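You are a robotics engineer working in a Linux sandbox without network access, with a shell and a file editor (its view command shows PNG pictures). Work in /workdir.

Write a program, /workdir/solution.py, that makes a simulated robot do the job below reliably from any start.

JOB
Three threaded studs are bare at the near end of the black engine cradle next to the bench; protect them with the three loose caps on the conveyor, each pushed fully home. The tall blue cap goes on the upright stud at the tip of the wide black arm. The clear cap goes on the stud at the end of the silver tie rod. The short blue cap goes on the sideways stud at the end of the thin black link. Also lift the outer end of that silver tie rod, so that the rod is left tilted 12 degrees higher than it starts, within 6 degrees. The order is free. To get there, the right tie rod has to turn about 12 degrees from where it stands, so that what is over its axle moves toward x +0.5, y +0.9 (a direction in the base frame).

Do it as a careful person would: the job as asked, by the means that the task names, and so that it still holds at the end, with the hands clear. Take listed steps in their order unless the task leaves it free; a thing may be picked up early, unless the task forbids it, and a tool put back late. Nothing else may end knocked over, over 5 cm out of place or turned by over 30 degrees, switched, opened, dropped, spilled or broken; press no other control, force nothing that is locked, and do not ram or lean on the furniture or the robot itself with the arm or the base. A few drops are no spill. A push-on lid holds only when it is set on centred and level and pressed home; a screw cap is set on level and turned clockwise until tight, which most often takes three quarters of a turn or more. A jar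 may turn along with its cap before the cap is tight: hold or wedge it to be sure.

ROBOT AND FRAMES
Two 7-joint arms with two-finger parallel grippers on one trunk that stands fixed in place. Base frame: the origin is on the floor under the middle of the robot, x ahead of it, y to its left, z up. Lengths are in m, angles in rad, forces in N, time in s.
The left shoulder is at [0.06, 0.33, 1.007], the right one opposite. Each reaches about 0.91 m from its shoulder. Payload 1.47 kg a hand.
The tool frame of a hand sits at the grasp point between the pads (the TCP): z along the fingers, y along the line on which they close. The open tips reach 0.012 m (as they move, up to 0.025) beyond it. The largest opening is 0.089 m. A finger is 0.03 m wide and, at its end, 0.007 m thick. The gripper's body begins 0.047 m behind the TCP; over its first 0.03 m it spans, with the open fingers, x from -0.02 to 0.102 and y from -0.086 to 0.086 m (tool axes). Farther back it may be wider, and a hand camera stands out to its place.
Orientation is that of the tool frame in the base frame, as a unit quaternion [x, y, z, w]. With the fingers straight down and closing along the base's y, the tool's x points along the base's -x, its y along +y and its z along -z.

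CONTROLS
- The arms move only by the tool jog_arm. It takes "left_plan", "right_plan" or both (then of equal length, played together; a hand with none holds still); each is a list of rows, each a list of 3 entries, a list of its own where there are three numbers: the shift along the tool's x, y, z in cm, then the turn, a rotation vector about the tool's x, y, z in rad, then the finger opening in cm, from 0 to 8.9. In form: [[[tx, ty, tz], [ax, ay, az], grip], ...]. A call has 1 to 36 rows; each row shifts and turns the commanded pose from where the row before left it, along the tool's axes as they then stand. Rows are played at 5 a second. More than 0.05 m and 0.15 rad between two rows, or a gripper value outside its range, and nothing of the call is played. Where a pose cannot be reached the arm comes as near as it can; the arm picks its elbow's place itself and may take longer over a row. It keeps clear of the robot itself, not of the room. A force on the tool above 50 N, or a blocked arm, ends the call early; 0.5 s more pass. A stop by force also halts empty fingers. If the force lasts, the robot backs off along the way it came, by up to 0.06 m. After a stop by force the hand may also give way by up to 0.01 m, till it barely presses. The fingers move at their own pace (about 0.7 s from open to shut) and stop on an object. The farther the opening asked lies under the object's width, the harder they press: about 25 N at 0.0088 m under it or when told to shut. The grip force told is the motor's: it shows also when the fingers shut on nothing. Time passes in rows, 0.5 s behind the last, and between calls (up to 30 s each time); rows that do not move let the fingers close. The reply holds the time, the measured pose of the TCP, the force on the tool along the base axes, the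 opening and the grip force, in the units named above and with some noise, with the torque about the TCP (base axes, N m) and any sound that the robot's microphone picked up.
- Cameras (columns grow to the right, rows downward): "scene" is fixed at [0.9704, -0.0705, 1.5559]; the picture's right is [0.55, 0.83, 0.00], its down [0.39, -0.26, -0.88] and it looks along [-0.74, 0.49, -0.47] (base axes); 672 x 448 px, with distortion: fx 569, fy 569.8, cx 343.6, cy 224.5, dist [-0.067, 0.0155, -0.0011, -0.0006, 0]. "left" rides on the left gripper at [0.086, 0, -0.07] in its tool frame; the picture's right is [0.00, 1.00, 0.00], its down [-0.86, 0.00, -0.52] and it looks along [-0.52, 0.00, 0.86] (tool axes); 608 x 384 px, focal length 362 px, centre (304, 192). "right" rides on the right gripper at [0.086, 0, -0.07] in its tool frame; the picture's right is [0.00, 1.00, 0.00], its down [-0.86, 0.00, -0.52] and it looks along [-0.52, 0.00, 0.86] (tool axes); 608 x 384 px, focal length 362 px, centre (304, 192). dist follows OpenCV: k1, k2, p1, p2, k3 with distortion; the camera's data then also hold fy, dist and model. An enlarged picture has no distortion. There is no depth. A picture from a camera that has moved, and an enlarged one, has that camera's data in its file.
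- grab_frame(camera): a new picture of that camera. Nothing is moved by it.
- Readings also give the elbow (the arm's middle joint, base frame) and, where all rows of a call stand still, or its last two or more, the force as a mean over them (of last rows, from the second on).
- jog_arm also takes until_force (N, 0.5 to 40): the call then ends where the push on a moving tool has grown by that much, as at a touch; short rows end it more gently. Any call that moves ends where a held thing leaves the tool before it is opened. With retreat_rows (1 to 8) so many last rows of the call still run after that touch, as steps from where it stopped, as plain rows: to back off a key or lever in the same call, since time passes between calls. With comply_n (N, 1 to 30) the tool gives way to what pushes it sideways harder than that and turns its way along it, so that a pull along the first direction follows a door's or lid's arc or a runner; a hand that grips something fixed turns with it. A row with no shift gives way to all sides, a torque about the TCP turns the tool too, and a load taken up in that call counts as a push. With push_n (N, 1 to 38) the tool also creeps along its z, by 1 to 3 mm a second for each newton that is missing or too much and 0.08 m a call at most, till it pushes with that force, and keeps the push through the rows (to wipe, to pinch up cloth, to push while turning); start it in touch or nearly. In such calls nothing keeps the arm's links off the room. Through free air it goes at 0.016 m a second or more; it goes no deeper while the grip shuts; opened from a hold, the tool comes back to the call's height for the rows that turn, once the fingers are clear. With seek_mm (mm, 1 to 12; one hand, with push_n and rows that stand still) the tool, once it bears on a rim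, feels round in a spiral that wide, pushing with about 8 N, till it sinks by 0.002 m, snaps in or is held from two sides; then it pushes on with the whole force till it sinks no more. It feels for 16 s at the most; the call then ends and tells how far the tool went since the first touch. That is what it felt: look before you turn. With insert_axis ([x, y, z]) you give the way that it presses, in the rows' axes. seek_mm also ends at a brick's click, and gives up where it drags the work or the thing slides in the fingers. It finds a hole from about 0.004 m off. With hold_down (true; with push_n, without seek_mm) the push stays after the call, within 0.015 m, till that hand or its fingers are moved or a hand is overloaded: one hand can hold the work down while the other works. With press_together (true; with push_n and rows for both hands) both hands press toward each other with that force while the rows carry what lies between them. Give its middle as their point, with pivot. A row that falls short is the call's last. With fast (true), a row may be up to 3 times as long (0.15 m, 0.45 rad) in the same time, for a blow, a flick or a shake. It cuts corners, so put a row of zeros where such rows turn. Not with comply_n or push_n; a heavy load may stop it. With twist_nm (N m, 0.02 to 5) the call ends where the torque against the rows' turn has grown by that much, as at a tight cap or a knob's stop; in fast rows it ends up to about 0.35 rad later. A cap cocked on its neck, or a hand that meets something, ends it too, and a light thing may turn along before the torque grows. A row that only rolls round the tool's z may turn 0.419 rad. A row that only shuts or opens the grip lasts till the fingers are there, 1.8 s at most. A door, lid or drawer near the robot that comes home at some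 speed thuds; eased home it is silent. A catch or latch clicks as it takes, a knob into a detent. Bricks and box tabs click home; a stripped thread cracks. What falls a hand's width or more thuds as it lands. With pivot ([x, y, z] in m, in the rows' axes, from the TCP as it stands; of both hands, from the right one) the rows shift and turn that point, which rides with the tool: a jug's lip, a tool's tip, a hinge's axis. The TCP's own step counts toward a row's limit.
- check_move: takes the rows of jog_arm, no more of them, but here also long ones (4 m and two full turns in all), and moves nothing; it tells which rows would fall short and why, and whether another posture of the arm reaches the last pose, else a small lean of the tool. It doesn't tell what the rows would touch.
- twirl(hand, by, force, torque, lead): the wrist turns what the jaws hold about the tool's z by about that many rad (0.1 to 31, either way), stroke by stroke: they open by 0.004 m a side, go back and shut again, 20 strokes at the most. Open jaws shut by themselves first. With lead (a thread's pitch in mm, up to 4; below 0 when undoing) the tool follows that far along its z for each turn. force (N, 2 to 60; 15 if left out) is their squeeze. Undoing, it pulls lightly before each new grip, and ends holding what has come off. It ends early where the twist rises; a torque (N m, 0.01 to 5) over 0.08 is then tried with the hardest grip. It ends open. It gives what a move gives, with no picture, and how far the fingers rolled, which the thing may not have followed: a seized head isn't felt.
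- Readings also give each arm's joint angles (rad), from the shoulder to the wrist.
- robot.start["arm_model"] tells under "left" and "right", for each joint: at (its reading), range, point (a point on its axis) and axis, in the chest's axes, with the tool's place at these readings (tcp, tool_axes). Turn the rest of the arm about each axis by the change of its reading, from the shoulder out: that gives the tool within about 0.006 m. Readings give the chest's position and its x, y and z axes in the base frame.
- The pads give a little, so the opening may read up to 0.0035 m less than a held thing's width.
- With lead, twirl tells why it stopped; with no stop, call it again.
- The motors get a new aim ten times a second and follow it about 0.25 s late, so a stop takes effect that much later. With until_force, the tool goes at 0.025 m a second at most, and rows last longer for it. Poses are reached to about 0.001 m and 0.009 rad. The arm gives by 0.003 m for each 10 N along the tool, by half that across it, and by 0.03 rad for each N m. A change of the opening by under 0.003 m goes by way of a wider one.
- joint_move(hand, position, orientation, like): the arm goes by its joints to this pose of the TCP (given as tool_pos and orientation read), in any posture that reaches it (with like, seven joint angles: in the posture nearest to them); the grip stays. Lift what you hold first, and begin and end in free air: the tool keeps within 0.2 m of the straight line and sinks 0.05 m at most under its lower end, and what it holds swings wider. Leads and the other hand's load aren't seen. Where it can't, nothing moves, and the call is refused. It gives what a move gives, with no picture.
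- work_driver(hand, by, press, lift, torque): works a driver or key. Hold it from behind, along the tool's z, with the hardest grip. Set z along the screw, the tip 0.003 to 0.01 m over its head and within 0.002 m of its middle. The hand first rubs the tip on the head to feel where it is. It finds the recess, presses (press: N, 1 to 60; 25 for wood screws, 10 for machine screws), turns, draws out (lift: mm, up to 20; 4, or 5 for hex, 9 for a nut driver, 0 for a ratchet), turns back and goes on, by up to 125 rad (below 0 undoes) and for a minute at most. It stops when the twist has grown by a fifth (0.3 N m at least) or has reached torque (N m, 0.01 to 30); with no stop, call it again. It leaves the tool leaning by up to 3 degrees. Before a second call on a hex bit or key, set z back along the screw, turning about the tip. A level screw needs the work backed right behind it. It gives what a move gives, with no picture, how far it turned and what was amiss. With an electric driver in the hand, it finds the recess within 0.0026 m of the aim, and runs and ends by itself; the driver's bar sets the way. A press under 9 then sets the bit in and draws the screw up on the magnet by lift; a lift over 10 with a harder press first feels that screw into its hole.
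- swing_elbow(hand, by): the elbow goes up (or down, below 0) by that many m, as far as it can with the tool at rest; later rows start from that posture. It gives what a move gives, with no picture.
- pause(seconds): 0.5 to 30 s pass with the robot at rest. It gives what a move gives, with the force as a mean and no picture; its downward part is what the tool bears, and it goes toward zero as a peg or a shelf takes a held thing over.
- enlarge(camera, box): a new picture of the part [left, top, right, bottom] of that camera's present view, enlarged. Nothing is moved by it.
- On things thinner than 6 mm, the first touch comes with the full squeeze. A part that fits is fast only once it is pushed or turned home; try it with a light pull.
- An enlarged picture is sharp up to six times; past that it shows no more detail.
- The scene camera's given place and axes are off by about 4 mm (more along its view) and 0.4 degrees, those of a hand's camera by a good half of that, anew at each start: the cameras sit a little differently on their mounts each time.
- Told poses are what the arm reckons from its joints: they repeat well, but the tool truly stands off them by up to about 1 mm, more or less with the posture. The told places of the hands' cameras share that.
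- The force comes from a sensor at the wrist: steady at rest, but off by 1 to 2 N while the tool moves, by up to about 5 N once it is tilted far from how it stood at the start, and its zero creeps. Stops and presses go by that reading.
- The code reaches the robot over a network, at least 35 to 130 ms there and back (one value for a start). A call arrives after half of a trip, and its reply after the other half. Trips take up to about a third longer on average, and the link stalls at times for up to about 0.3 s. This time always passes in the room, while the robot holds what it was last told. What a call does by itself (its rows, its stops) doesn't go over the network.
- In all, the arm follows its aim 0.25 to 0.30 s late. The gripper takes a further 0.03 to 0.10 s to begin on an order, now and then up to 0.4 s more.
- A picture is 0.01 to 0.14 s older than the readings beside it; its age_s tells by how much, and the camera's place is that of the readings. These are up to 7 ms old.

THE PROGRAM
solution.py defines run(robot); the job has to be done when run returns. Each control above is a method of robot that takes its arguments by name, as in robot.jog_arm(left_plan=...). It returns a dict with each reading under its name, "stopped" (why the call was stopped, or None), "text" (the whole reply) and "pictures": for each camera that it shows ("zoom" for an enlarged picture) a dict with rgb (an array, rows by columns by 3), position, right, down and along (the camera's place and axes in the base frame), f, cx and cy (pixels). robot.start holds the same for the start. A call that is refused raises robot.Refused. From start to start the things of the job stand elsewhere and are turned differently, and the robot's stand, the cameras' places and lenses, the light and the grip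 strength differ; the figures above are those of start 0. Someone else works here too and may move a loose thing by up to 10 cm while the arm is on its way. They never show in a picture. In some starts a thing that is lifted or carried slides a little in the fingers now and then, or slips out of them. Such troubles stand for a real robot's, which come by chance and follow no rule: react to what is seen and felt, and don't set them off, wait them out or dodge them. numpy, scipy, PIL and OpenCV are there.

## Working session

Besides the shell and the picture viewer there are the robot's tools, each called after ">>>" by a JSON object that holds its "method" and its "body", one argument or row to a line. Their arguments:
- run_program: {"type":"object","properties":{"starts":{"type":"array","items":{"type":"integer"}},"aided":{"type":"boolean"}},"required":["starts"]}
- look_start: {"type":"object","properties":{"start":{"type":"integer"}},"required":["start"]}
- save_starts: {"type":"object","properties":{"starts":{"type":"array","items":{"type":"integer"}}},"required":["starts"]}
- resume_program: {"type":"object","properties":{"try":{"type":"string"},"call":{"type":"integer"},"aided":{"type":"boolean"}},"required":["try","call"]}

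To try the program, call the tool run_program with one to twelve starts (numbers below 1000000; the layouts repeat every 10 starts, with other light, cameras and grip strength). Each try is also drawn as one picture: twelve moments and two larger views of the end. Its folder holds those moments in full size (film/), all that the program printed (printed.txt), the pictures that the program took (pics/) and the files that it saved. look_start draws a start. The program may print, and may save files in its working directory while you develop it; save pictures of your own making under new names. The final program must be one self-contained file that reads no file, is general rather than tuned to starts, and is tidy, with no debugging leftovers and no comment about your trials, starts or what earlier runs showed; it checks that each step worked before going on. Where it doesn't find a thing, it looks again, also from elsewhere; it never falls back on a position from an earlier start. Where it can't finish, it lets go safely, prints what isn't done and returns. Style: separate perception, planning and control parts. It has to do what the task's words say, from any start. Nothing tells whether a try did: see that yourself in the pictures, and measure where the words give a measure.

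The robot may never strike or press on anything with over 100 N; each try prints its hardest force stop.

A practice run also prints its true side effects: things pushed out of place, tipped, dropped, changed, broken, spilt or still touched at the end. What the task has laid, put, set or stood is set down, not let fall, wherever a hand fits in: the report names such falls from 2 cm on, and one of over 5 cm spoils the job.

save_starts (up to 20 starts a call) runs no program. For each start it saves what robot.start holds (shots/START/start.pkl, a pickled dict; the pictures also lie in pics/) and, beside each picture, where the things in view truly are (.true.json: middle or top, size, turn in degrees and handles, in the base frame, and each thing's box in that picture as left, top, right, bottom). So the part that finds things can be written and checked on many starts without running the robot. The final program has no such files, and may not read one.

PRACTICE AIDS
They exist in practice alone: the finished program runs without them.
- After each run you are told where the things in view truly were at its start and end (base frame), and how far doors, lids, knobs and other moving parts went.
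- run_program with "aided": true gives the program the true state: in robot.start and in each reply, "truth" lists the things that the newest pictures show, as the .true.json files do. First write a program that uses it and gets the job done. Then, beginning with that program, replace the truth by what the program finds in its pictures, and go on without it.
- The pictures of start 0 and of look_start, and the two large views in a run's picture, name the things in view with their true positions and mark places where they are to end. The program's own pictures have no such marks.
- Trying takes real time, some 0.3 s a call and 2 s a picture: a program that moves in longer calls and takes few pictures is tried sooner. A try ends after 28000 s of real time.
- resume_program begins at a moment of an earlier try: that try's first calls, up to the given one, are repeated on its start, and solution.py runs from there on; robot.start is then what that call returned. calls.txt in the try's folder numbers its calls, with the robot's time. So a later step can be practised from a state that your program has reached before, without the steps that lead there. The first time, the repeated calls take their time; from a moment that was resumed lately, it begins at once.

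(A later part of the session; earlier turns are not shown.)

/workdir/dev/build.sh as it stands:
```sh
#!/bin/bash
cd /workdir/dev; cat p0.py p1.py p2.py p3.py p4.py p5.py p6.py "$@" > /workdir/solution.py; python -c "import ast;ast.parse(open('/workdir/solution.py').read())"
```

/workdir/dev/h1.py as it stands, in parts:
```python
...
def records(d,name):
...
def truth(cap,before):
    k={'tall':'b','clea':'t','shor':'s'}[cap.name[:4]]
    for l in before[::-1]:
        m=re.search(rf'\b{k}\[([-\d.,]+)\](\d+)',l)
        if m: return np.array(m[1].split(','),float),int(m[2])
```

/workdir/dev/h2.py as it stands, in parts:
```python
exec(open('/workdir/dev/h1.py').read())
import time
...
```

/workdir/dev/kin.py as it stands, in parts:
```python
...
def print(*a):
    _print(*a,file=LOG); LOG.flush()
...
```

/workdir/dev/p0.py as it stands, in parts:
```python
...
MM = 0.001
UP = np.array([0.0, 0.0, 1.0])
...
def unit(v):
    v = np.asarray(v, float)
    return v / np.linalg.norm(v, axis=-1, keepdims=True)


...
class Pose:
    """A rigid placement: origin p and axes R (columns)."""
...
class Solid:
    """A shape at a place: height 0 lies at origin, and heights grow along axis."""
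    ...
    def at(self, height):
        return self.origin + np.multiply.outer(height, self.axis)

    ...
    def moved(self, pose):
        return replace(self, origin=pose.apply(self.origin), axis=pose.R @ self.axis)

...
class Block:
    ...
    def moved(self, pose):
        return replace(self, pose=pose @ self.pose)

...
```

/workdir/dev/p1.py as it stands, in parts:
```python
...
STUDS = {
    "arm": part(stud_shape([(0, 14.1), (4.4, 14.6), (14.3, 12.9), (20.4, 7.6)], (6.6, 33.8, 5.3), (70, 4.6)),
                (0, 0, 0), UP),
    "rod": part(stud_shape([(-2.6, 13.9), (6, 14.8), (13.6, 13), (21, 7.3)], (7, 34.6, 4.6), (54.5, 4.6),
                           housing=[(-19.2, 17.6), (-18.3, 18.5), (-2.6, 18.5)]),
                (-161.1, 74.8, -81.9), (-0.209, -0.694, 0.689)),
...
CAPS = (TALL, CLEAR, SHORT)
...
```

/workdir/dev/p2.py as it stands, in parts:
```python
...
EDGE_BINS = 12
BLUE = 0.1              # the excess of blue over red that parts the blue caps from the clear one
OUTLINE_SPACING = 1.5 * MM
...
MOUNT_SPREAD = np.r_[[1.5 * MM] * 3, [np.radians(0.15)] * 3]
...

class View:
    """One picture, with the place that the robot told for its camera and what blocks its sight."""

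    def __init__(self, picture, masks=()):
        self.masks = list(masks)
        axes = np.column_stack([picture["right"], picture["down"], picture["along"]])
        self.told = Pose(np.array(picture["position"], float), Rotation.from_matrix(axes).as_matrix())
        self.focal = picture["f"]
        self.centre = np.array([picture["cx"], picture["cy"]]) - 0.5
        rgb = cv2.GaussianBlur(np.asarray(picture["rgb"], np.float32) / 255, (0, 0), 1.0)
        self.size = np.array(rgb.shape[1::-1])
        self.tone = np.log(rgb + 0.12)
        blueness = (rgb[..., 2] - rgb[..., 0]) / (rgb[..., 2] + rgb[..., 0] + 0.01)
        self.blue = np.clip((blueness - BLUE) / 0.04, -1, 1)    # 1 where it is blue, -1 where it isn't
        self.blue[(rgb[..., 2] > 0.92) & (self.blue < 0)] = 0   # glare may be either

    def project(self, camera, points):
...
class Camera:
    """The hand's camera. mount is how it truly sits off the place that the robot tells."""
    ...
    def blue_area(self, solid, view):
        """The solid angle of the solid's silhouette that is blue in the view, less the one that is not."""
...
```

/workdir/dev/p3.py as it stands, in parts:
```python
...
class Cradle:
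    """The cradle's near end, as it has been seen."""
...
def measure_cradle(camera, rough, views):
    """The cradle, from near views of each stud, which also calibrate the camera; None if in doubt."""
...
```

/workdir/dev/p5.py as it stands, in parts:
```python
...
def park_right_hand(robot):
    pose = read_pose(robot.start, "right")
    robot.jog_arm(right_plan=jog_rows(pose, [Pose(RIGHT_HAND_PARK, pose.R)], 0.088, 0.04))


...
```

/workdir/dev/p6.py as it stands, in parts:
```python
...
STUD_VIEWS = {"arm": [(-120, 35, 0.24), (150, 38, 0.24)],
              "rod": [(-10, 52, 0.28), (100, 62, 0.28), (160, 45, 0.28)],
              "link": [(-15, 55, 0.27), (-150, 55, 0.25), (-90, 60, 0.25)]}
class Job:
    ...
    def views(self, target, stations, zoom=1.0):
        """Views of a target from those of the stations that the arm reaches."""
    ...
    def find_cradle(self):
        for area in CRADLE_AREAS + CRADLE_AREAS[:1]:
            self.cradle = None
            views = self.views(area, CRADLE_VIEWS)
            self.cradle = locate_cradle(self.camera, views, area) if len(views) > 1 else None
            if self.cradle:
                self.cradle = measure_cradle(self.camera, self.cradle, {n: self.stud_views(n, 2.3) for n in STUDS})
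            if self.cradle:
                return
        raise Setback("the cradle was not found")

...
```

```bash
cd /workdir; awk '/JOB line_up clear/{f=1} /SETBACK|JOB let_go/{if(f)print; f=0} f' runs/015_start104/log.txt | sed -e 's/stopped in row.*changed/STOP/; s/ [bs]\[[^]]*\][0-9]*//g' | grep -v "enlarge\|joint\|jog_a8" | cut -c1-140 | head -60
```

```text
JOB line_up clear cap
SEE measure_held_cap clear cap [-0.0001 -0.0019  0.0663] [-0.006  0.013 -1.   ] sup [0.87, 0.71, 0.78, 0.74, 0.87, 0.89, 0.58, 0.64, 0.81, 0
  109 t180.2 jog_a3 [0.3856 0.5142 1.1096] F [-0.2 -0.1 -0.2] w 0.0224    12.9 t[0.391,0.533,1.082]34
SEE measure_held_cap clear cap [ 0.0005 -0.0014  0.0667] [-0.002  0.007 -1.   ] sup [0.87, 0.87, 0.85, 0.87, 0.69, 0.87, 0.5, 0.56, 0.88, 0.
  111 t182.4 jog_a1 [0.3854 0.5133 1.1093] F [-0.1  0.  -0.1] w 0.0224    12.9 t[0.391,0.533,1.082]34
  112 t183.5 pause0 [0.3854 0.5133 1.1091] F [0. 0. 0.] w 0.0224    12.9 t[0.391,0.533,1.082]34
  113 t186.1 jog_a10u [0.392  0.5392 1.0691] F [-0.2 -0.3  0.1] w 0.0224    12.9 t[0.397,0.559,1.042]34
  114 t187.2 pause0 [0.3921 0.539  1.0694] F [-0.1 -0.2 -0.1] w 0.0224    12.9 t[0.397,0.558,1.042]34
  115 t188.1 jog_a1 [0.3941 0.5462 1.0508] F [ -1.8 -10.5  -0.3] w 0.0224    9.3 t[0.399,0.564,1.023]28
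  116 t189.2 pause0 [0.3939 0.5469 1.0504] F [-3.  -9.8 -1.1] w 0.0224    9.3 t[0.398,0.564,1.022]27
SETBACK cap_stud it did not snap on
JOB line_up clear cap
SEE measure_held_cap clear cap [-0.0004 -0.0014  0.0669] [-0.001  0.011 -1.   ] sup [0.88, 0.75, 0.81, 0.75, 0.88, 0.89, 0.57, 0.54, 0.87, 0
  185 t290.9 jog_a3 [0.3849 0.514  1.1099] F [-0.4 -0.1  0. ] w 0.0213    12.8 t[0.389,0.531,1.087]34
SEE measure_held_cap clear cap [ 0.0011 -0.0015  0.062 ] [-0.002  0.002 -1.   ] sup [0.62, 0.86, 0.77, 0.69, 0.86, 0.86, 0.63, 0.62, 0.66, 0
  187 t293.0 jog_a1 [0.3856 0.5152 1.1044] F [-0.6  0.   0. ] w 0.0213    12.8 t[0.39,0.532,1.082]34
SEE measure_held_cap clear cap [ 0.0011 -0.0012  0.0617] [-0.002 -0.002 -1.   ] sup [0.88, 0.87, 0.74, 0.88, 0.71, 0.88, 0.6, 0.63, 0.85, 0.
  189 t294.9 jog_a1 [0.3857 0.5152 1.1046] F [-0.3 -0.1 -0.2] w 0.0213    12.8 t[0.39,0.532,1.082]34
  190 t296.0 pause0 [0.3857 0.5152 1.1046] F [-0.3  0.1 -0.2] w 0.0213    12.8 t[0.39,0.532,1.082]34
  191 t298.7 jog_a10u [0.3907 0.542  1.0644] F [-0.3  0.  -0.1] w 0.0213    12.8 t[0.395,0.559,1.042]34
  192 t299.8 pause0 [0.3917 0.5414 1.0645] F [-0.1  0.  -0.2] w 0.0213    12.8 t[0.396,0.558,1.042]34
  193 t300.6 jog_a1 [0.3946 0.548  1.045 ] F [ -2.9 -14.   -1.7] w 0.0213    9.0 t[0.399,0.564,1.022]33
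  194 t301.7 pause0 [0.394  0.5484 1.0446] F [ -3.2 -12.5  -2. ] w 0.0213    8.9 t[0.398,0.565,1.022]33
  195 t303.7 jog_a7 [0.3851 0.5145 1.1049] F [-0.3 -0.1 -0.4] w 0.0213    8.9 t[0.389,0.531,1.082]34
SETBACK cap_stud it did not snap on
JOB line_up clear cap
SEE measure_held_cap clear cap [ 0.0001 -0.0007  0.0676] [-0.007  0.006 -1.   ] sup [0.89, 0.74, 0.88, 0.86, 0.89, 0.9, 0.53, 0.64, 0.68, 0.
  263 t405.6 jog_a3 [0.3841 0.5135 1.1098] F [-0.6  0.3 -0.1] w 0.0213    12.8 t[0.389,0.531,1.083]33
SEE measure_held_cap clear cap [-0.0011 -0.0016  0.0657] [ 0.023  0.004 -1.   ] sup [0.84, 0.85, 0.79, 0.69, 0.83, 0.86, 0.5, 0.58, 0.81, 0.
  265 t407.8 jog_a1 [0.3859 0.514  1.1074] F [-0.5  0.1  0. ] w 0.0213    12.8 t[0.39,0.533,1.082]34
  266 t408.6 jog_a1 [0.3839 0.5133 1.1072] F [-0.5  0.1  0.1] w 0.0213    12.8 t[0.389,0.532,1.081]34
  267 t409.8 pause0 [0.3841 0.5133 1.1073] F [-0.4  0.1  0. ] w 0.0213    12.8 t[0.389,0.532,1.082]34
  268 t412.4 jog_a10u [0.3907 0.5389 1.068 ] F [-0.6  0.3 -0.1] w 0.0213    12.8 t[0.396,0.558,1.042]34
  269 t413.5 pause0 [0.3911 0.539  1.0684] F [-0.4  0.2 -0.1] w 0.0213    12.8 t[0.396,0.558,1.042]34
  270 t414.3 jog_a1 [0.3925 0.5493 1.0487] F [-3.4 -5.6 -1.8] w 0.0213  snap  12.1 t[0.397,0.568,1.023]34
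  271 t415.4 pause0 [0.3925 0.5494 1.0486] F [-2.9 -5.8 -2.1] w 0.0213    12.1 t[0.397,0.568,1.023]34
JOB let_go
```

```bash
cd /workdir; cat > dev/a1.py <<'E'
exec(open('/workdir/dev/h1.py').read())
# alignment errors at the ready pose, split into stud error and in-hand error (mm; along tool x, y, z)
def nums(s): return [np.array(x.split(),float) for x in re.findall(r'\[([-\d. ]+)\]',s)]
for d in sorted(glob.glob('/workdir/runs/01[345]_*')):
    L=open(d+'/log.txt').read().splitlines(); dy=-.05 if d[-1] in '67' else 0
    i=next(k for k,l in enumerate(L) if 'measure_cradle' in l); v=nums(L[i]); mount=nums(L[i+1])
    T=np.array([[.575,.533,1.027],[.414,.607,.945],[.279,.696,.991]])+[0,dy,0]
    e=[(v[1+2*k]-T[k])*1000 for k in range(3)]
    out={}
    for cap,n,view,cam,tool,before,line in records(d,'measure_held_cap'):
        c,tilt=truth(cap,before)
        if c[1]<.45+dy or cap.name in out: continue
        o,a=nums(line)[:2]; s=Solid(cap.shape,o,unit(a)).moved(tool)
        out[cap.name]=((s.centre-c)@tool.R*1000).round(1),round(o[1]*1000,1)
    f=lambda x:' '.join(f'{y:4.1f}' for y in x)
    print(d[-8:].replace('_','').rjust(8),'|'.join(f(x) for x in e),'|| held',' | '.join(f(x)+f' y{y:4.1f}' for x,y in list(out.values())[:2]),'|| m',f(mount[0]),f(mount[1]))
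E
python dev/a1.py
```

```text
 3start3  0.4 -0.6  0.0| 0.9  0.3  0.0| 1.5 -0.1 -0.5 || held  0.3  0.1  0.2 y-0.6 | -0.1 -0.2  0.7 y-0.1 || m -0.2  1.8  1.2 -0.2 -0.0  0.0
 3start7  0.7 -3.2  0.4| 1.2 -1.7  1.7| 2.2 -1.6  1.1 || held  0.3  1.9  0.2 y 0.8 | -2.1  0.7 -0.9 y 0.5 || m -1.9 -1.7 -1.7  0.0 -0.1 -0.0
 4start0  0.9  0.3  0.2| 1.0  1.2  0.1| 1.2  0.5 -0.3 || held -0.4 -0.6  1.7 y-0.9 | -0.1  0.6  1.2 y-0.4 || m -2.8  0.6 -0.2 -0.1 -0.2 -0.0
 4start1 -0.2  0.4 -0.5| 0.0  1.0 -0.4| 0.1  0.6 -0.7 || held  0.2 -1.1  2.2 y-0.8 |  1.1 -0.6  1.2 y-1.1 || m  0.1 -0.2  0.2 -0.0 -0.1 -0.0
 start10  0.3 -1.4  0.7| 0.5 -0.5  1.3| 1.2 -0.9  0.3 || held  0.6  0.3 -0.4 y-0.1 | -0.0  0.3  0.1 y 0.4 || m -3.5  1.6  1.6 -0.1 -0.1  0.0
 start11  1.0  0.1  1.7| 1.0  0.8  2.2| 1.7  0.4  1.8 || held -0.1  0.0  0.5 y-0.7 |  0.4  0.1 -0.3 y 0.4 || m -1.8  1.3  1.5 -0.0 -0.1  0.0
 start12  0.2 -1.0  2.1| 0.5  0.0  2.9| 0.8 -0.3  2.7 || held -0.2  1.0 -1.3 y 1.0 |  0.1  0.4 -1.7 y 0.3 || m -1.5 -0.5 -0.0  0.0 -0.1 -0.0
 start13  0.8 -0.3 -0.7| 0.6  0.6 -0.4| 1.0  0.0 -1.2 || held  0.3  0.1  1.7 y 0.3 |  0.2  1.0  2.1 y 0.5 || m  0.6 -1.2 -1.5  0.0  0.0  0.0
 4start2 -0.4  0.4  2.3|-0.4  1.1  2.4| 0.0  0.8  2.1 || held -2.0 -0.2 -1.3 y-0.3 | -0.3 -0.1 -1.6 y-1.4 || m -1.8  1.4  2.6 -0.1 -0.1 -0.0
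 4start4 -0.4 -0.1  0.7|-0.5  0.5  1.1|-0.2  0.2  0.9 || held -1.8 -0.6  0.7 y-0.8 |  0.1 -1.2 -0.1 y-1.5 || m  0.2  0.6  0.7 -0.0 -0.0 -0.0
 4start5  0.0  0.4  1.1|-0.2  1.3  1.6| 0.3  0.9  1.5 || held -1.0  0.2  1.1 y-0.8 |  0.8 -0.7 -0.5 y-0.8 || m  1.6 -1.3 -0.7  0.0  0.1  0.0
 4start6 -0.6  0.1  1.8|-0.8  0.7  2.6|-0.3  0.4  2.4 || held -0.7 -0.6 -1.4 y 0.2 |  0.4 -0.3 -1.7 y-1.2 || m -1.0 -0.8  0.2 -0.0 -0.1 -0.0
 4start8 -0.9 -1.2  0.9|-0.2 -0.5  2.8| 0.8 -0.8  2.3 || held -0.5  1.1 -0.5 y 0.6 | -1.4  0.2 -1.4 y 0.3 || m -0.8  1.1  1.8 -0.0  0.0  0.0
 4start9  0.6 -0.9 -1.9| 0.5 -0.2 -1.7| 0.5 -0.5 -2.1 || held  1.5  0.8  5.9 y 1.0 | -0.3  1.2  2.8 y 0.6 || m  0.5  0.1 -1.0 -0.0 -0.0 -0.0
start100  0.3 -2.2 -1.0| 0.6 -1.0 -1.3| 1.3 -1.0 -2.3 || held  0.6  2.0  3.7 y-0.1 | -0.5 -0.2  2.2 y-0.6 || m -1.6  0.2 -0.9 -0.0 -0.1 -0.0
start101 -0.3  0.5  3.5|-0.2  0.9  4.4| 0.0  1.0  4.2 || held -1.3 -0.1 -3.7 y-0.4 |  0.1 -0.4 -3.0 y-0.8 || m -1.2 -0.5  2.0 -0.0 -0.1 -0.0
start102 -0.6 -1.3  2.1| 0.0  0.0  3.1| 0.5  0.0  2.6 || held -0.4  0.5 -2.3 y 0.8 |  0.0 -0.7 -2.7 y-0.4 || m -1.6  0.6  2.3 -0.1 -0.0  0.0
start103  0.9 -0.1 -0.1| 0.9  0.4  0.0| 1.3  0.1 -1.0 || held  0.2  0.1  0.4 y 0.8 || m  0.9 -0.3 -0.5 -0.1  0.0 -0.0
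start104 -0.5  0.2  3.0|-0.5  0.9  4.1| 0.0  0.6  4.3 || held -2.0 -1.1 -2.9 y-0.6 | -0.7 -1.6 -3.1 y-1.4 || m -0.8 -0.2  1.7 -0.0 -0.1 -0.0
start105 -1.0  0.6 -0.4|-1.4  1.5 -0.3|-1.2  0.7 -1.1 || held -1.4 -1.1 -0.1 y-0.5 |  0.6 -1.2  0.3 y-1.0 || m  0.7  0.1  1.1 -0.1  0.0  0.0
start106  0.4 -0.4 -1.6| 0.0 -0.3 -0.5| 0.6 -0.6 -1.6 || held  1.0  1.1  2.1 y 1.0 | -0.7  0.6  0.9 y 1.0 || m  0.3 -0.7 -0.9  0.0  0.0  0.0
start107 -0.4 -0.3  1.9|-0.6  0.1  2.4|-0.3 -0.3  2.6 || held -0.5  0.2 -2.7 y 1.1 | -1.3  0.5 -2.0 y 0.7 || m -0.4  1.0  1.9 -0.1 -0.0 -0.0
start108 -0.4  2.0 -1.4|-0.4  2.2 -1.2|-0.7  1.7 -2.3 || held -0.9 -2.1  1.8 y-0.5 |  1.4 -1.5  3.3 y-0.3 || m  0.8 -0.2 -0.8 -0.1  0.0 -0.0
start109  0.4  0.2  1.0| 0.6  0.8  1.8| 0.7  0.3  1.1 || held  0.9 -0.1 -0.7 y 0.2 |  1.3  0.6 -1.1 y-0.1 || m -0.6  0.4  0.6 -0.1 -0.0  0.0
```

```bash
cd /workdir; cat > dev/a2.py <<'E'
exec(open('/workdir/dev/h1.py').read())
def med(cam,solid,view,bl):
    view.blue=np.ones_like(bl); n=cam.blue_area(solid,view); qs=[]
    lo,hi=-.3,.6
    for _ in range(9):
        m=(lo+hi)/2; view.blue=np.sign(bl-m)
        if cam.blue_area(solid,view)>0: lo=m
        else: hi=m
    return m
for d in sorted(glob.glob('/workdir/runs/01[345]_*')):
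    dy=-.05 if d[-1] in '67' else 0; seen=set(); out={c:[] for c in CAPS}; gs=[]
    for cap,n,v,cam,tool,before,line in records(d,'locate_standing_cap'):
        if n in seen or len(seen)>=3: continue
        seen.add(n); rgb=np.exp(v.tone)-.12; bl=(rgb[...,2]-rgb[...,0])/(rgb[...,2]+rgb[...,0]+.01)
        g=np.median(bl[(rgb.min(2)>.25)&(rgb.max(2)<.92)]); gs.append(g)
        for c,y in zip(CAPS,(.22,.32,.42)):
            out[c].append(med(cam,Solid(c.shape,np.array([.327,y+dy,.775]),UP),v,bl))
    print(d[-8:].rjust(8),'grey',np.round(gs,2),*[np.round(x,2) for x in out.values()])
E
python dev/a2.py
```

```text
3_start3 grey [-0.02 -0.01 -0.02] [0.31 0.3  0.31] [0.03 0.02 0.03] [0.27 0.28 0.28]
3_start7 grey [0.04 0.04 0.03] [0.34 0.33 0.35] [0.07 0.06 0.07] [0.29 0.31 0.31]
4_start0 grey [-0.04 -0.04 -0.04] [0.27 0.27 0.27] [-0.   -0.   -0.01] [0.2  0.26 0.25]
4_start1 grey [-0.07 -0.07 -0.08] [0.25 0.23 0.24] [-0.03 -0.02 -0.03] [0.23 0.22 0.21]
_start10 grey [-0.02 -0.02 -0.02] [0.3  0.29 0.29] [0.02 0.01 0.01] [0.28 0.29 0.27]
_start11 grey [-0.05 -0.04 -0.04] [0.26 0.26 0.27] [-0.01 -0.01 -0.01] [0.22 0.26 0.24]
_start12 grey [-0.01 -0.01 -0.01] [0.3 0.3 0.3] [0.03 0.02 0.03] [0.27 0.29 0.28]
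_start13 grey [-0.02 -0.01 -0.02] [0.3  0.29 0.3 ] [0.02 0.01 0.01] [0.27 0.27 0.28]
4_start2 grey [-0.02 -0.01 -0.02] [0.29 0.29 0.3 ] [0.02 0.01 0.02] [0.26 0.27 0.28]
4_start4 grey [-0.02 -0.02 -0.02] [0.27 0.27 0.29] [0.01 0.   0.01] [0.23 0.26 0.27]
4_start5 grey [-0.09 -0.08 -0.08] [0.25 0.24 0.24] [-0.04 -0.04 -0.04] [0.22 0.22 0.2 ]
4_start6 grey [-0.02 -0.02 -0.02] [0.29 0.27 0.29] [0.02 0.03 0.02] [0.26 0.26 0.27]
4_start8 grey [-0.07 -0.07 -0.07] [0.24 0.24 0.24] [-0.03 -0.02 -0.03] [0.22 0.23 0.22]
4_start9 grey [0.01 0.02 0.02] [0.32 0.32 0.31] [0.05 0.05 0.05] [0.3  0.3  0.27]
start100 grey [-0.02 -0.02 -0.02] [0.29 0.27 0.29] [0.01 0.01 0.02] [0.26 0.26 0.26]
start101 grey [-0.07 -0.07 -0.08] [0.23 0.23 0.23] [-0.04 -0.05 -0.04] [0.2  0.22 0.21]
start102 grey [-0.04 -0.04 -0.05] [0.27 0.26 0.27] [-0. -0. -0.] [0.25 0.25 0.24]
start103 grey [0.1  0.11 0.1 ] [0.4  0.38 0.41] [0.14 0.13 0.14] [0.38 0.38 0.39]
start104 grey [-0.03 -0.03 -0.04] [0.29 0.27 0.29] [0. 0. 0.] [0.26 0.26 0.26]
start105 grey [-0.01  0.   -0.01] [0.31 0.31 0.31] [0.03 0.03 0.03] [0.27 0.3  0.29]
start106 grey [-0.04 -0.03 -0.04] [0.29 0.27 0.28] [0. 0. 0.] [0.26 0.26 0.25]
start107 grey [0.02 0.03 0.02] [0.34 0.33 0.34] [0.06 0.06 0.06] [0.3  0.32 0.32]
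start108 grey [-0.06 -0.05 -0.06] [0.25 0.24 0.25] [-0.02 -0.02 -0.02] [0.23 0.23 0.22]
start109 grey [0.01 0.02 0.01] [0.33 0.32 0.33] [0.05 0.04 0.05] [0.3  0.31 0.3 ]
```

```bash
cd /workdir/dev; python - <<'E'
def sub(f,a,b):
    s=open(f).read(); assert s.count(a)==1,(f,a[:40],s.count(a)); open(f,'w').write(s.replace(a,b))
sub('p2.py','''        blueness = (rgb[..., 2] - rgb[..., 0]) / (rgb[..., 2] + rgb[..., 0] + 0.01)
        self.blue = np.clip((blueness - BLUE) / 0.04, -1, 1)    # 1 where it is blue, -1 where it isn't
        self.blue[(rgb[..., 2] > 0.92) & (self.blue < 0)] = 0   # glare may be either
''','''        self.blue = blue_votes(rgb)
''')
sub('p2.py','''class View:''','''def blue_votes(rgb):
    """For each pixel 1 if it is bluer than the room's greys, -1 if it isn't, and 0 for glare."""
    blueness = (rgb[..., 2] - rgb[..., 0]) / (rgb[..., 2] + rgb[..., 0] + 0.01)
    brightness = rgb.min(2)
    low, high = np.percentile(brightness, [45, 90])
    grey = np.median(blueness[(brightness >= low) & (brightness <= high)])
    votes = np.clip((blueness - grey - BLUE) / 0.04, -1, 1)
    return np.where((rgb[..., 2] > 0.92) & (votes < 0), 0, votes)


class View:''')
sub('p2.py','BLUE = 0.1              # the excess of blue over red that parts','BLUE = 0.15             # the excess of blue over red that parts')
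E
cat > x2.py <<'E'
def run(robot):
    park_right_hand(robot); job=Job(robot)
    STUD_VIEWS['arm']+=[(20,80,.25),(20,105,.25),(-100,85,.25)]
    STUD_VIEWS['rod']+=[(38,95,.28)]
    STUD_VIEWS['link']+=[(60,95,.27)]
    Job.stud_views=lambda self,name,zoom: self.views(self.cradle.studs[name].at(0.025), STUD_VIEWS[name], zoom)
    job.find_cradle()
E
./build.sh dbg.py x2.py
```

```text
(no output)
```

>>> {"method": "run_program", "body": {
  "starts": [104,101,108,7,9],
  "aided": true
}}

```text
start 104: the program ran to its end; ended at 89 s after 50 calls; force stops 0; side effects: none; picture: runs/016_start104/film.png
truly, at the start (base frame, m): right ball joint stud middle [0.575, 0.533, 1.043], turned to -0.0 degrees (shut -180.0, open 180.0); right tie rod stud middle [0.411, 0.598, 0.954], turned to 0.0 degrees (shut -180.0, open 180.0); right link stud middle [0.278, 0.683, 0.989], turned to 0.0 degrees (shut -180.0, open 180.0); right tie rod middle [0.443, 0.674, 0.98], turned to -0.1 degrees (shut 0.0, open 20.0)
truly, at the end (base frame, m): right ball joint stud middle [0.575, 0.533, 1.043], turned to -0.0 degrees (shut -180.0, open 180.0); right tie rod stud middle [0.411, 0.598, 0.954], turned to 0.0 degrees (shut -180.0, open 180.0); right link stud middle [0.278, 0.683, 0.989], turned to 0.0 degrees (shut -180.0, open 180.0); right tie rod middle [0.443, 0.674, 0.98], turned to -0.1 degrees (shut 0.0, open 20.0); right stabiliser link middle [0.398, 0.704, 1.046], turned to -0.0 degrees (shut 0.0, open 70.0); right control arm middle [0.564, 0.725, 1.018], turned to -0.1 degrees (shut 0.0, open 14.0); flange nut middle [0.433, 1.045, 1.14], turned -90.0 degrees; short link cap middle [0.327, 0.42, 0.799], turned -90.0 degrees
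truly, parts that move: right ball joint stud turns from -180 (shut) to 180 (open) degrees: -0 at the start, -0 to -0 on the way, -0 at the end; right tie rod stud turns from -180 (shut) to 180 (open) degrees: 0 at the start, 0 to 0 on the way, 0 at the end; right link stud turns from -180 (shut) to 180 (open) degrees: 0 at the start, 0 to 0 on the way, 0 at the end; right tie rod turns from 0 (shut) to 20 (open) degrees: -0.1 at the start, -0.1 to -0.1 on the way, -0.1 at the end; right stabiliser link turns from 0 (shut) to 70 (open) degrees: -0 at the start, -0 to -0 on the way, -0 at the end; right control arm turns from 0 (shut) to 14 (open) degrees: -0.1 at the start, -0.1 to -0.1 on the way, -0.1 at the end

start 101: the program ran to its end; ended at 92 s after 50 calls; force stops 0; side effects: none; picture: runs/016_start101/film.png
truly, at the start (base frame, m): right ball joint stud middle [0.575, 0.533, 1.043], turned to -0.0 degrees (shut -180.0, open 180.0); right tie rod stud middle [0.411, 0.598, 0.954], turned to 0.0 degrees (shut -180.0, open 180.0); right link stud middle [0.278, 0.683, 0.989], turned to 0.0 degrees (shut -180.0, open 180.0); right tie rod middle [0.443, 0.674, 0.98], turned to -0.1 degrees (shut 0.0, open 20.0); right stabiliser link middle [0.398, 0.704, 1.046], turned to -0.0 degrees (shut 0.0, open 70.0); flange nut middle [0.433, 1.045, 1.14], turned -90.0 degrees; right control arm middle [0.564, 0.725, 1.018], turned to -0.1 degrees (shut 0.0, open 14.0)
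truly, at the end (base frame, m): right ball joint stud middle [0.575, 0.533, 1.043], turned to -0.0 degrees (shut -180.0, open 180.0); right tie rod stud middle [0.411, 0.598, 0.954], turned to 0.0 degrees (shut -180.0, open 180.0); right link stud middle [0.278, 0.683, 0.989], turned to 0.0 degrees (shut -180.0, open 180.0); right tie rod middle [0.443, 0.674, 0.98], turned to -0.1 degrees (shut 0.0, open 20.0); right stabiliser link middle [0.398, 0.704, 1.046], turned to -0.0 degrees (shut 0.0, open 70.0); right control arm middle [0.564, 0.725, 1.018], turned to -0.1 degrees (shut 0.0, open 14.0); flange nut middle [0.433, 1.045, 1.14], turned -90.0 degrees; flange nut middle [0.508, 1.039, 1.157], turned -90.0 degrees; short link cap middle [0.327, 0.42, 0.799], turned -90.0 degrees
truly, parts that move: right ball joint stud turns from -180 (shut) to 180 (open) degrees: -0 at the start, -0 to -0 on the way, -0 at the end; right tie rod stud turns from -180 (shut) to 180 (open) degrees: 0 at the start, 0 to 0 on the way, 0 at the end; right link stud turns from -180 (shut) to 180 (open) degrees: 0 at the start, 0 to 0 on the way, 0 at the end; right tie rod turns from 0 (shut) to 20 (open) degrees: -0.1 at the start, -0.1 to -0.1 on the way, -0.1 at the end; right stabiliser link turns from 0 (shut) to 70 (open) degrees: -0 at the start, -0 to -0 on the way, -0 at the end; right control arm turns from 0 (shut) to 14 (open) degrees: -0.1 at the start, -0.1 to -0.1 on the way, -0.1 at the end

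start 108: the program ran to its end; ended at 94 s after 50 calls; force stops 0; side effects: none; picture: runs/016_start108/film.png
truly, at the start (base frame, m): right ball joint stud middle [0.575, 0.533, 1.043], turned to -0.0 degrees (shut -180.0, open 180.0); right tie rod stud middle [0.411, 0.598, 0.954], turned to 0.0 degrees (shut -180.0, open 180.0); right link stud middle [0.278, 0.683, 0.989], turned to 0.0 degrees (shut -180.0, open 180.0); right tie rod middle [0.443, 0.674, 0.98], turned to -0.1 degrees (shut 0.0, open 20.0); right stabiliser link middle [0.398, 0.704, 1.046], turned to -0.0 degrees (shut 0.0, open 70.0)
truly, at the end (base frame, m): right ball joint stud middle [0.575, 0.533, 1.043], turned to -0.0 degrees (shut -180.0, open 180.0); right tie rod stud middle [0.411, 0.598, 0.954], turned to 0.0 degrees (shut -180.0, open 180.0); right link stud middle [0.278, 0.683, 0.989], turned to 0.0 degrees (shut -180.0, open 180.0); right tie rod middle [0.443, 0.674, 0.98], turned to -0.1 degrees (shut 0.0, open 20.0); right stabiliser link middle [0.398, 0.704, 1.046], turned to -0.0 degrees (shut 0.0, open 70.0); right control arm middle [0.564, 0.725, 1.018], turned to -0.1 degrees (shut 0.0, open 14.0); short link cap middle [0.327, 0.42, 0.799], turned -90.0 degrees
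truly, parts that move: right ball joint stud turns from -180 (shut) to 180 (open) degrees: -0 at the start, -0 to -0 on the way, -0 at the end; right tie rod stud turns from -180 (shut) to 180 (open) degrees: 0 at the start, 0 to 0 on the way, 0 at the end; right link stud turns from -180 (shut) to 180 (open) degrees: 0 at the start, 0 to 0 on the way, 0 at the end; right tie rod turns from 0 (shut) to 20 (open) degrees: -0.1 at the start, -0.1 to -0.1 on the way, -0.1 at the end; right stabiliser link turns from 0 (shut) to 70 (open) degrees: -0 at the start, -0 to -0 on the way, -0 at the end; right control arm turns from 0 (shut) to 14 (open) degrees: -0.1 at the start, -0.1 to -0.1 on the way, -0.1 at the end

start 7: the program crashed; ended at 86 s after 48 calls; force stops 0; side effects: none; picture: runs/016_start7/film.png
truly, at the start (base frame, m): right ball joint stud middle [0.575, 0.483, 1.043], turned to -0.0 degrees (shut -180.0, open 180.0); right tie rod stud middle [0.411, 0.548, 0.954], turned to 0.0 degrees (shut -180.0, open 180.0); right link stud middle [0.278, 0.633, 0.989], turned to 0.0 degrees (shut -180.0, open 180.0); right tie rod middle [0.443, 0.624, 0.98], turned to -0.1 degrees (shut 0.0, open 20.0); right stabiliser link middle [0.398, 0.654, 1.046], turned to -0.0 degrees (shut 0.0, open 70.0)
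truly, at the end (base frame, m): right ball joint stud middle [0.575, 0.483, 1.043], turned to -0.0 degrees (shut -180.0, open 180.0); right tie rod stud middle [0.411, 0.548, 0.954], turned to 0.0 degrees (shut -180.0, open 180.0); right link stud middle [0.278, 0.633, 0.989], turned to 0.0 degrees (shut -180.0, open 180.0); right tie rod middle [0.443, 0.624, 0.98], turned to -0.1 degrees (shut 0.0, open 20.0); right stabiliser link middle [0.398, 0.654, 1.046], turned to -0.0 degrees (shut 0.0, open 70.0); right control arm middle [0.564, 0.675, 1.018], turned to -0.1 degrees (shut 0.0, open 14.0)
truly, parts that move: right ball joint stud turns from -180 (shut) to 180 (open) degrees: -0 at the start, -0 to -0 on the way, -0 at the end; right tie rod stud turns from -180 (shut) to 180 (open) degrees: 0 at the start, 0 to 0 on the way, 0 at the end; right link stud turns from -180 (shut) to 180 (open) degrees: 0 at the start, 0 to 0 on the way, 0 at the end; right tie rod turns from 0 (shut) to 20 (open) degrees: -0.1 at the start, -0.1 to -0.1 on the way, -0.1 at the end; right stabiliser link turns from 0 (shut) to 70 (open) degrees: -0 at the start, -0 to -0 on the way, -0 at the end; right control arm turns from 0 (shut) to 14 (open) degrees: -0.1 at the start, -0.1 to -0.1 on the way, -0.1 at the end
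Traceback (most recent call last):
  File "solution.py", line 1458, in run
    job.find_cradle()
    ~~~~~~~~~~~~~~~^^
  File "solution.py", line 1446, in g
    try: return f(self, *a, **k)
                ~^^^^^^^^^^^^^^^
  File "solution.py", line 1160, in find_cradle
    self.cradle = measure_cradle(self.camera, self.cradle, {n: self.stud_views(n, 2.3) for n in STUDS})
                                                               ~~~~~~~~~~~~~~~^^^^^^^^
  File "solution.py", line 1457, in <lambda>
    Job.stud_views=lambda self,name,zoom: self.views(self.cradle.studs[name].at(0.025), STUD_VIEWS[name], zoom)
                                          ~~~~~~~~~~^^^^^^^^^^^^^^^^^^^^^^^^^^^^^^^^^^^^^^^^^^^^^^^^^^^^^^^^^^^
  File "solution.py", line 1147, in views
    self.travel(pose)
    ~~~~~~~~~~~^^^^^^
  File "solution.py", line 1135, in travel
    self.hand.swing(above)
    ~~~~~~~~~~~~~~~^^^^^^^
  File "solution.py", line 965, in swing
    self.arrive(pose, reply["stopped"], 8 * MM)
    ~~~~~~~~~~~^^^^^^^^^^^^^^^^^^^^^^^^^^^^^^^^
  File "solution.py", line 970, in arrive
    raise Setback("the hand did not get to where it was sent")
<run_path>.Setback: the hand did not get to where it was sent

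start 9: the program ran to its end; ended at 93 s after 50 calls; force stops 0; side effects: none; picture: runs/016_start9/film.png
truly, at the start (base frame, m): right ball joint stud middle [0.575, 0.533, 1.043], turned to -0.0 degrees (shut -180.0, open 180.0); right tie rod stud middle [0.411, 0.598, 0.954], turned to 0.0 degrees (shut -180.0, open 180.0); right link stud middle [0.278, 0.683, 0.989], turned to 0.0 degrees (shut -180.0, open 180.0); right tie rod middle [0.443, 0.674, 0.98], turned to -0.1 degrees (shut 0.0, open 20.0); sheet clip lever middle [-0.003, 0.674, 1.341], turned to -0.0 degrees (shut 0.0, open 20.0); right stabiliser link middle [0.398, 0.704, 1.046], turned to -0.0 degrees (shut 0.0, open 70.0); right control arm middle [0.564, 0.725, 1.018], turned to -0.1 degrees (shut 0.0, open 14.0)
truly, at the end (base frame, m): right ball joint stud middle [0.575, 0.533, 1.043], turned to -0.0 degrees (shut -180.0, open 180.0); right tie rod stud middle [0.411, 0.598, 0.954], turned to 0.0 degrees (shut -180.0, open 180.0); right link stud middle [0.278, 0.683, 0.989], turned to 0.0 degrees (shut -180.0, open 180.0); right tie rod middle [0.443, 0.674, 0.98], turned to -0.1 degrees (shut 0.0, open 20.0); right stabiliser link middle [0.398, 0.704, 1.046], turned to -0.0 degrees (shut 0.0, open 70.0); right control arm middle [0.564, 0.725, 1.018], turned to -0.1 degrees (shut 0.0, open 14.0); short link cap middle [0.327, 0.42, 0.799], turned -90.0 degrees
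truly, parts that move: right ball joint stud turns from -180 (shut) to 180 (open) degrees: -0 at the start, -0 to -0 on the way, -0 at the end; right tie rod stud turns from -180 (shut) to 180 (open) degrees: 0 at the start, 0 to 0 on the way, 0 at the end; right link stud turns from -180 (shut) to 180 (open) degrees: 0 at the start, 0 to 0 on the way, 0 at the end; right tie rod turns from 0 (shut) to 20 (open) degrees: -0.1 at the start, -0.1 to -0.1 on the way, -0.1 at the end; sheet clip lever turns from 0 (shut) to 20 (open) degrees: -0 at the start, -0 to -0 on the way, -0 at the end; right stabiliser link turns from 0 (shut) to 70 (open) degrees: -0 at the start, -0 to -0 on the way, -0 at the end; right control arm turns from 0 (shut) to 14 (open) degrees: -0.1 at the start, -0.1 to -0.1 on the way, -0.1 at the end
```

```bash
cd /workdir; tail -4 runs/016_start7/log.txt | cut -c1-220; grep joint0 runs/016_start9/log.txt | cut -c1-130 | tail -13; cat > dev/a3.py <<'E'
exec(open('/workdir/dev/h1.py').read())
T=np.array([[.575,.533,1.027],[.414,.607,.945],[.279,.696,.991]])
data={}
for d in ['104','101','108','9']:
    V=[r[2] for r in records('/workdir/runs/016_start'+d,'measure_cradle')]; assert len(V)==13; data[d]=V
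A,R,L=[0,1],[5,6,7],[9,10,11]
sets={'old':(A,R,L),'+a80':(A+[2],R,L),'+a105':(A+[3],R,L),'+a105+a85':(A+[3,4],R,L),'+a105+r95':(A+[3],R+[8],L),'all':(A+[2,3,4],R+[8],L+[12])}
for sp in (1.5,2.5):
  MOUNT_SPREAD[:3]=sp*MM
  for nm,s in sets.items():
    row=[]
    for d,V in data.items():
        cam=Camera(); c=measure_cradle(cam,Cradle(Pose(T[0]+[.001,-.001,.002])),dict(zip(STUDS,([V[i] for i in x] for x in s))))
        e=(np.array([x.origin for x in c.studs.values()])-T)*1000
        row.append(' '.join(f'{x:4.1f}' for x in e.mean(0))+' ('+' '.join(f'{x:4.1f}' for x in e[:,2])+')')
    print(sp,nm.ljust(10),' | '.join(row))
E
python dev/a3.py
```

```text
  46 t82.8 enlarge 
  47 t84.0 jog_a2 [0.2808 0.5835 1.193 ] F [0.2 0.  0. ] w 0.0887    -0.1
  48 t86.1 joint0 [0.2797 0.6182 1.1985] F [ 0.  -0.2  0. ] w 0.0887 [-0.9 -0.  -0.2  1.4  0.2  2.1 -2.6]  stopped (left hand): the arm was blocked (forearm on somethi -0.1
SETBACK find_cradle the hand did not get to where it was sent
  6 t20.4 joint0 [0.5297 0.4538 1.1916] F [-0.7 -0.3 -0.7] w 0.0888 [-0.3 -0.2  0.2  1.7 -0.3  1.4 -2.2]   -0.1 s[0.327,0.42,0.799
  10 t28.0 joint0 [0.5028 0.5736 1.192 ] F [-0.1 -0.5 -0.6] w 0.0888 [-0.6  0.  -0.   1.4  0.3  1.5  2. ]   -0.1
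  14 t33.4 joint0 [0.5646 0.5273 1.1967] F [-0.2 -0.4 -0.8] w 0.0888 [-0.4 -0.   0.1  1.5  0.   1.3 -0. ]   -0.1
  16 t37.1 joint0 [0.5681 0.4945 1.1922] F [-0.5  0.1  0. ] w 0.0888 [-0.1  0.4  0.1  0.9 -0.5  2.   2.3]   -0.1
  18 t42.7 joint0 [0.5599 0.5538 1.1944] F [-0.1 -0.4 -0.6] w 0.0888 [-0.6  0.5 -0.2  0.8  0.6  1.9 -1.8]   -0.1
  20 t44.9 joint0 [0.4862 0.5763 1.1917] F [ 0.1 -0.1  0.3] w 0.0888 [-0.5  0.3  0.   1.  -0.1  1.9 -0.7]   -0.1
  24 t50.0 joint0 [0.4004 0.6389 1.1916] F [ 0.  -0.1  0. ] w 0.0888 [-0.5  0.  -0.2  1.4 -0.   1.7  1. ]   -0.1
  28 t54.2 joint0 [0.3169 0.6234 1.1919] F [-0.2 -0.3 -0.6] w 0.0888 [-0.8 -0.3 -0.2  1.7  0.2  1.6  1.9]   -0.1 s[0.327,0.42,0.79
  32 t58.9 joint0 [0.4176 0.5738 1.1917] F [-0.6  0.4  0.8] w 0.0888 [-0.6  0.4  0.2  0.8 -0.3  2.3  2.7]   -0.1 s[0.327,0.42,0.79
  36 t66.4 joint0 [0.3408 0.6553 1.1919] F [ 0.  -0.2  0. ] w 0.0888 [-0.9 -0.1  0.1  1.4 -0.1  1.8 -1.1]   -0.1
  40 t73.9 joint0 [0.2321 0.6461 1.1916] F [-0.2 -0.4 -0.3] w 0.0888 [-1.1 -0.4  0.   1.8  0.   1.7  2.6]   -0.1
  44 t82.8 joint0 [0.2787 0.6318 1.1917] F [-0.1 -0.4  0.1] w 0.0888 [-0.9 -0.3 -0.1  1.6 -0.   1.8 -2.5]   -0.1
  48 t91.9 joint0 [0.3038 0.678  1.1916] F [0.  0.2 0.7] w 0.0888 [-0.9  0.4  0.1  0.9 -0.3  2.3  2.7]   -0.1
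1.5 old        -0.5  0.6  3.6 ( 3.0  4.0  3.7) | -0.1  0.6  4.1 ( 3.6  4.5  4.4) | -0.5  1.8 -1.3 (-0.9 -1.3 -1.7) |  0.5 -0.6 -1.6 (-1.4 -1.5 -1.8)
1.5 +a80       -0.7  0.7  2.3 ( 2.1  2.7  2.2) | -0.3  0.6  2.4 ( 2.3  2.6  2.4) | -0.5  1.9 -1.0 (-0.7 -1.0 -1.3) |  0.6 -0.5 -1.1 (-1.0 -1.1 -1.2)
1.5 +a105      -0.5  0.5  2.0 ( 1.7  2.4  2.0) | -0.1  0.5  2.3 ( 2.0  2.5  2.3) | -0.6  1.9 -0.5 (-0.2 -0.5 -0.9) |  0.5 -0.5 -0.6 (-0.6 -0.6 -0.7)
1.5 +a105+a85  -0.5  0.7  1.0 ( 1.0  1.4  0.8) | -0.1  0.7  1.3 ( 1.3  1.4  1.1) | -0.5  1.8 -0.1 ( 0.2 -0.1 -0.4) |  0.5 -0.6 -0.2 (-0.1 -0.3 -0.3)
1.5 +a105+r95  -0.5  0.6  1.6 ( 1.3  2.0  1.4) | -0.0  0.6  1.5 ( 1.4  1.8  1.4) | -0.6  1.9 -0.2 ( 0.0 -0.2 -0.5) |  0.5 -0.5 -0.2 (-0.3 -0.2 -0.3)
1.5 all        -0.5  0.7  0.9 ( 0.8  1.1  0.6) | -0.1  0.7  0.9 ( 1.1  1.0  0.6) | -0.6  1.9 -0.1 ( 0.2 -0.2 -0.5) |  0.5 -0.5 -0.1 ( 0.0 -0.3 -0.2)
2.5 old        -0.5  0.6  2.5 ( 2.0  2.9  2.5) | -0.1  0.6  2.8 ( 2.4  3.1  3.0) | -0.5  1.9 -0.7 (-0.4 -0.7 -1.1) |  0.5 -0.6 -0.8 (-0.7 -0.7 -0.9)
2.5 +a80       -0.6  0.7  1.4 ( 1.2  1.7  1.2) | -0.2  0.6  1.2 ( 1.2  1.4  1.1) | -0.5  1.9 -0.6 (-0.3 -0.6 -0.9) |  0.5 -0.5 -0.6 (-0.5 -0.5 -0.7)
2.5 +a105      -0.5  0.6  1.3 ( 1.1  1.7  1.2) | -0.1  0.6  1.4 ( 1.3  1.6  1.4) | -0.5  1.9 -0.2 ( 0.1 -0.2 -0.5) |  0.5 -0.5 -0.1 (-0.2 -0.1 -0.2)
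2.5 +a105+a85  -0.5  0.7  0.6 ( 0.6  0.9  0.4) | -0.1  0.7  0.8 ( 0.9  0.9  0.6) | -0.5  1.8  0.1 ( 0.4  0.1 -0.2) |  0.5 -0.6 -0.0 ( 0.1 -0.1 -0.1)
2.5 +a105+r95  -0.5  0.6  1.1 ( 0.9  1.5  0.9) | -0.1  0.6  0.9 ( 0.8  1.2  0.8) | -0.6  1.9 -0.0 ( 0.2  0.0 -0.3) |  0.5 -0.5  0.0 ( 0.0  0.1  0.0)
2.5 all        -0.5  0.7  0.6 ( 0.5  0.8  0.4) | -0.1  0.7  0.5 ( 0.7  0.6  0.3) | -0.6  1.9 -0.0 ( 0.4 -0.1 -0.4) |  0.5 -0.5 -0.0 ( 0.2 -0.1 -0.1)
```

```bash
cd /workdir; tail -3 runs/016_start7/calls.txt | cut -c1-400; ls runs/016_start7/film; grep -h "blocked" runs/0*/log.txt runs/0*/printed.txt 2>/dev/null | cut -c1-200 | head; python - <<'E'
import cv2
im=cv2.imread('/workdir/runs/016_start7/film.png'); cv2.imwrite('/tmp/m.png',im[400:])
E
```

```text
46 82.9 s enlarge
47 84.0 s jog_arm
48 86.1 s joint_move
00_0s.png
01_8s.png
02_21s.png
03_28s.png
04_37s.png
05_42s.png
06_55s.png
07_62s.png
08_67s.png
09_73s.png
10_82s.png
11_86s.png
jm [0.327 0.17  1.008] err [ 9.1 12.5  7.6] rot [0.01  0.006 0.   ] q [ 0.52  -0.562 -0.023  2.412 -0.017  1.302  0.506] t 7.5 stopped (left hand): the arm was blocked (forearm on something outside); 
go [0.36 0.4  1.08] err [ -28.5 -200.1 -150.6] rot [0. 0. 0.] F [-0.2 -0.2 -0.1] q [ 0.497 -0.553 -0.047  2.658 -0.028  1.037  0.471] t 14.6 stopped in row 3 (left hand): the arm was blocked (forearm 
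HOLD ball joint cap up 14.6 0.0217 (array([ 0.5, -0.1, 33.4]), [0.332, 0.2, 0.896], 0) ['the left forearm leant on something, up to 26 N', 'stops so far: 2', 'stopped in row 3 (left hand): the arm was
go [0.48 0.42 1.19] err [-139.2 -207.4 -243.6] rot [ 0.     0.    -0.004] F [ 0.2  0.2 -0.1] q [ 0.41  -0.559 -0.014  2.611 -0.009  1.089  0.4  ] t 16.4 stopped in row 3 (left hand): the arm was block
jm [0.327 0.17  1.008] err [ 8.  11.1  5.7] rot [0.016 0.004 0.004] q [ 0.524 -0.56  -0.017  2.416 -0.021  1.297  0.518] t 7.3 stopped (left hand): the arm was blocked; the commanded pose is now the m
go [0.36 0.4  1.08] err [ -28.8 -202.9 -152.2] rot [0.    0.002 0.   ] F [0.  0.1 0.1] q [ 0.508 -0.546 -0.049  2.658 -0.03   1.031  0.48 ] t 15.8 stopped in row 3 (left hand): the arm was blocked (fo
HOLD ball joint cap up 15.8 0.0218 (array([-0.1, -0.9, 33.8]), [0.331, 0.198, 0.894], 0) ['the left forearm leant on something, up to 33 N', 'stops so far: 2', 'stopped in row 3 (left hand): the arm w
go [0.48 0.42 1.19] err [-136.9 -205.5 -242.2] rot [ 0.002  0.    -0.006] F [ 0.  -0.2  0.1] q [ 0.436 -0.555 -0.044  2.604 -0.026  1.093  0.407] t 17.6 stopped in row 3 (left hand): the arm was block
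  48 t86.1 joint0 [0.2797 0.6182 1.1985] F [ 0.  -0.2  0. ] w 0.0887 [-0.9 -0.  -0.2  1.4  0.2  2.1 -2.6]  stopped (left hand): the arm was blocked (forearm on somethi -0.1
```

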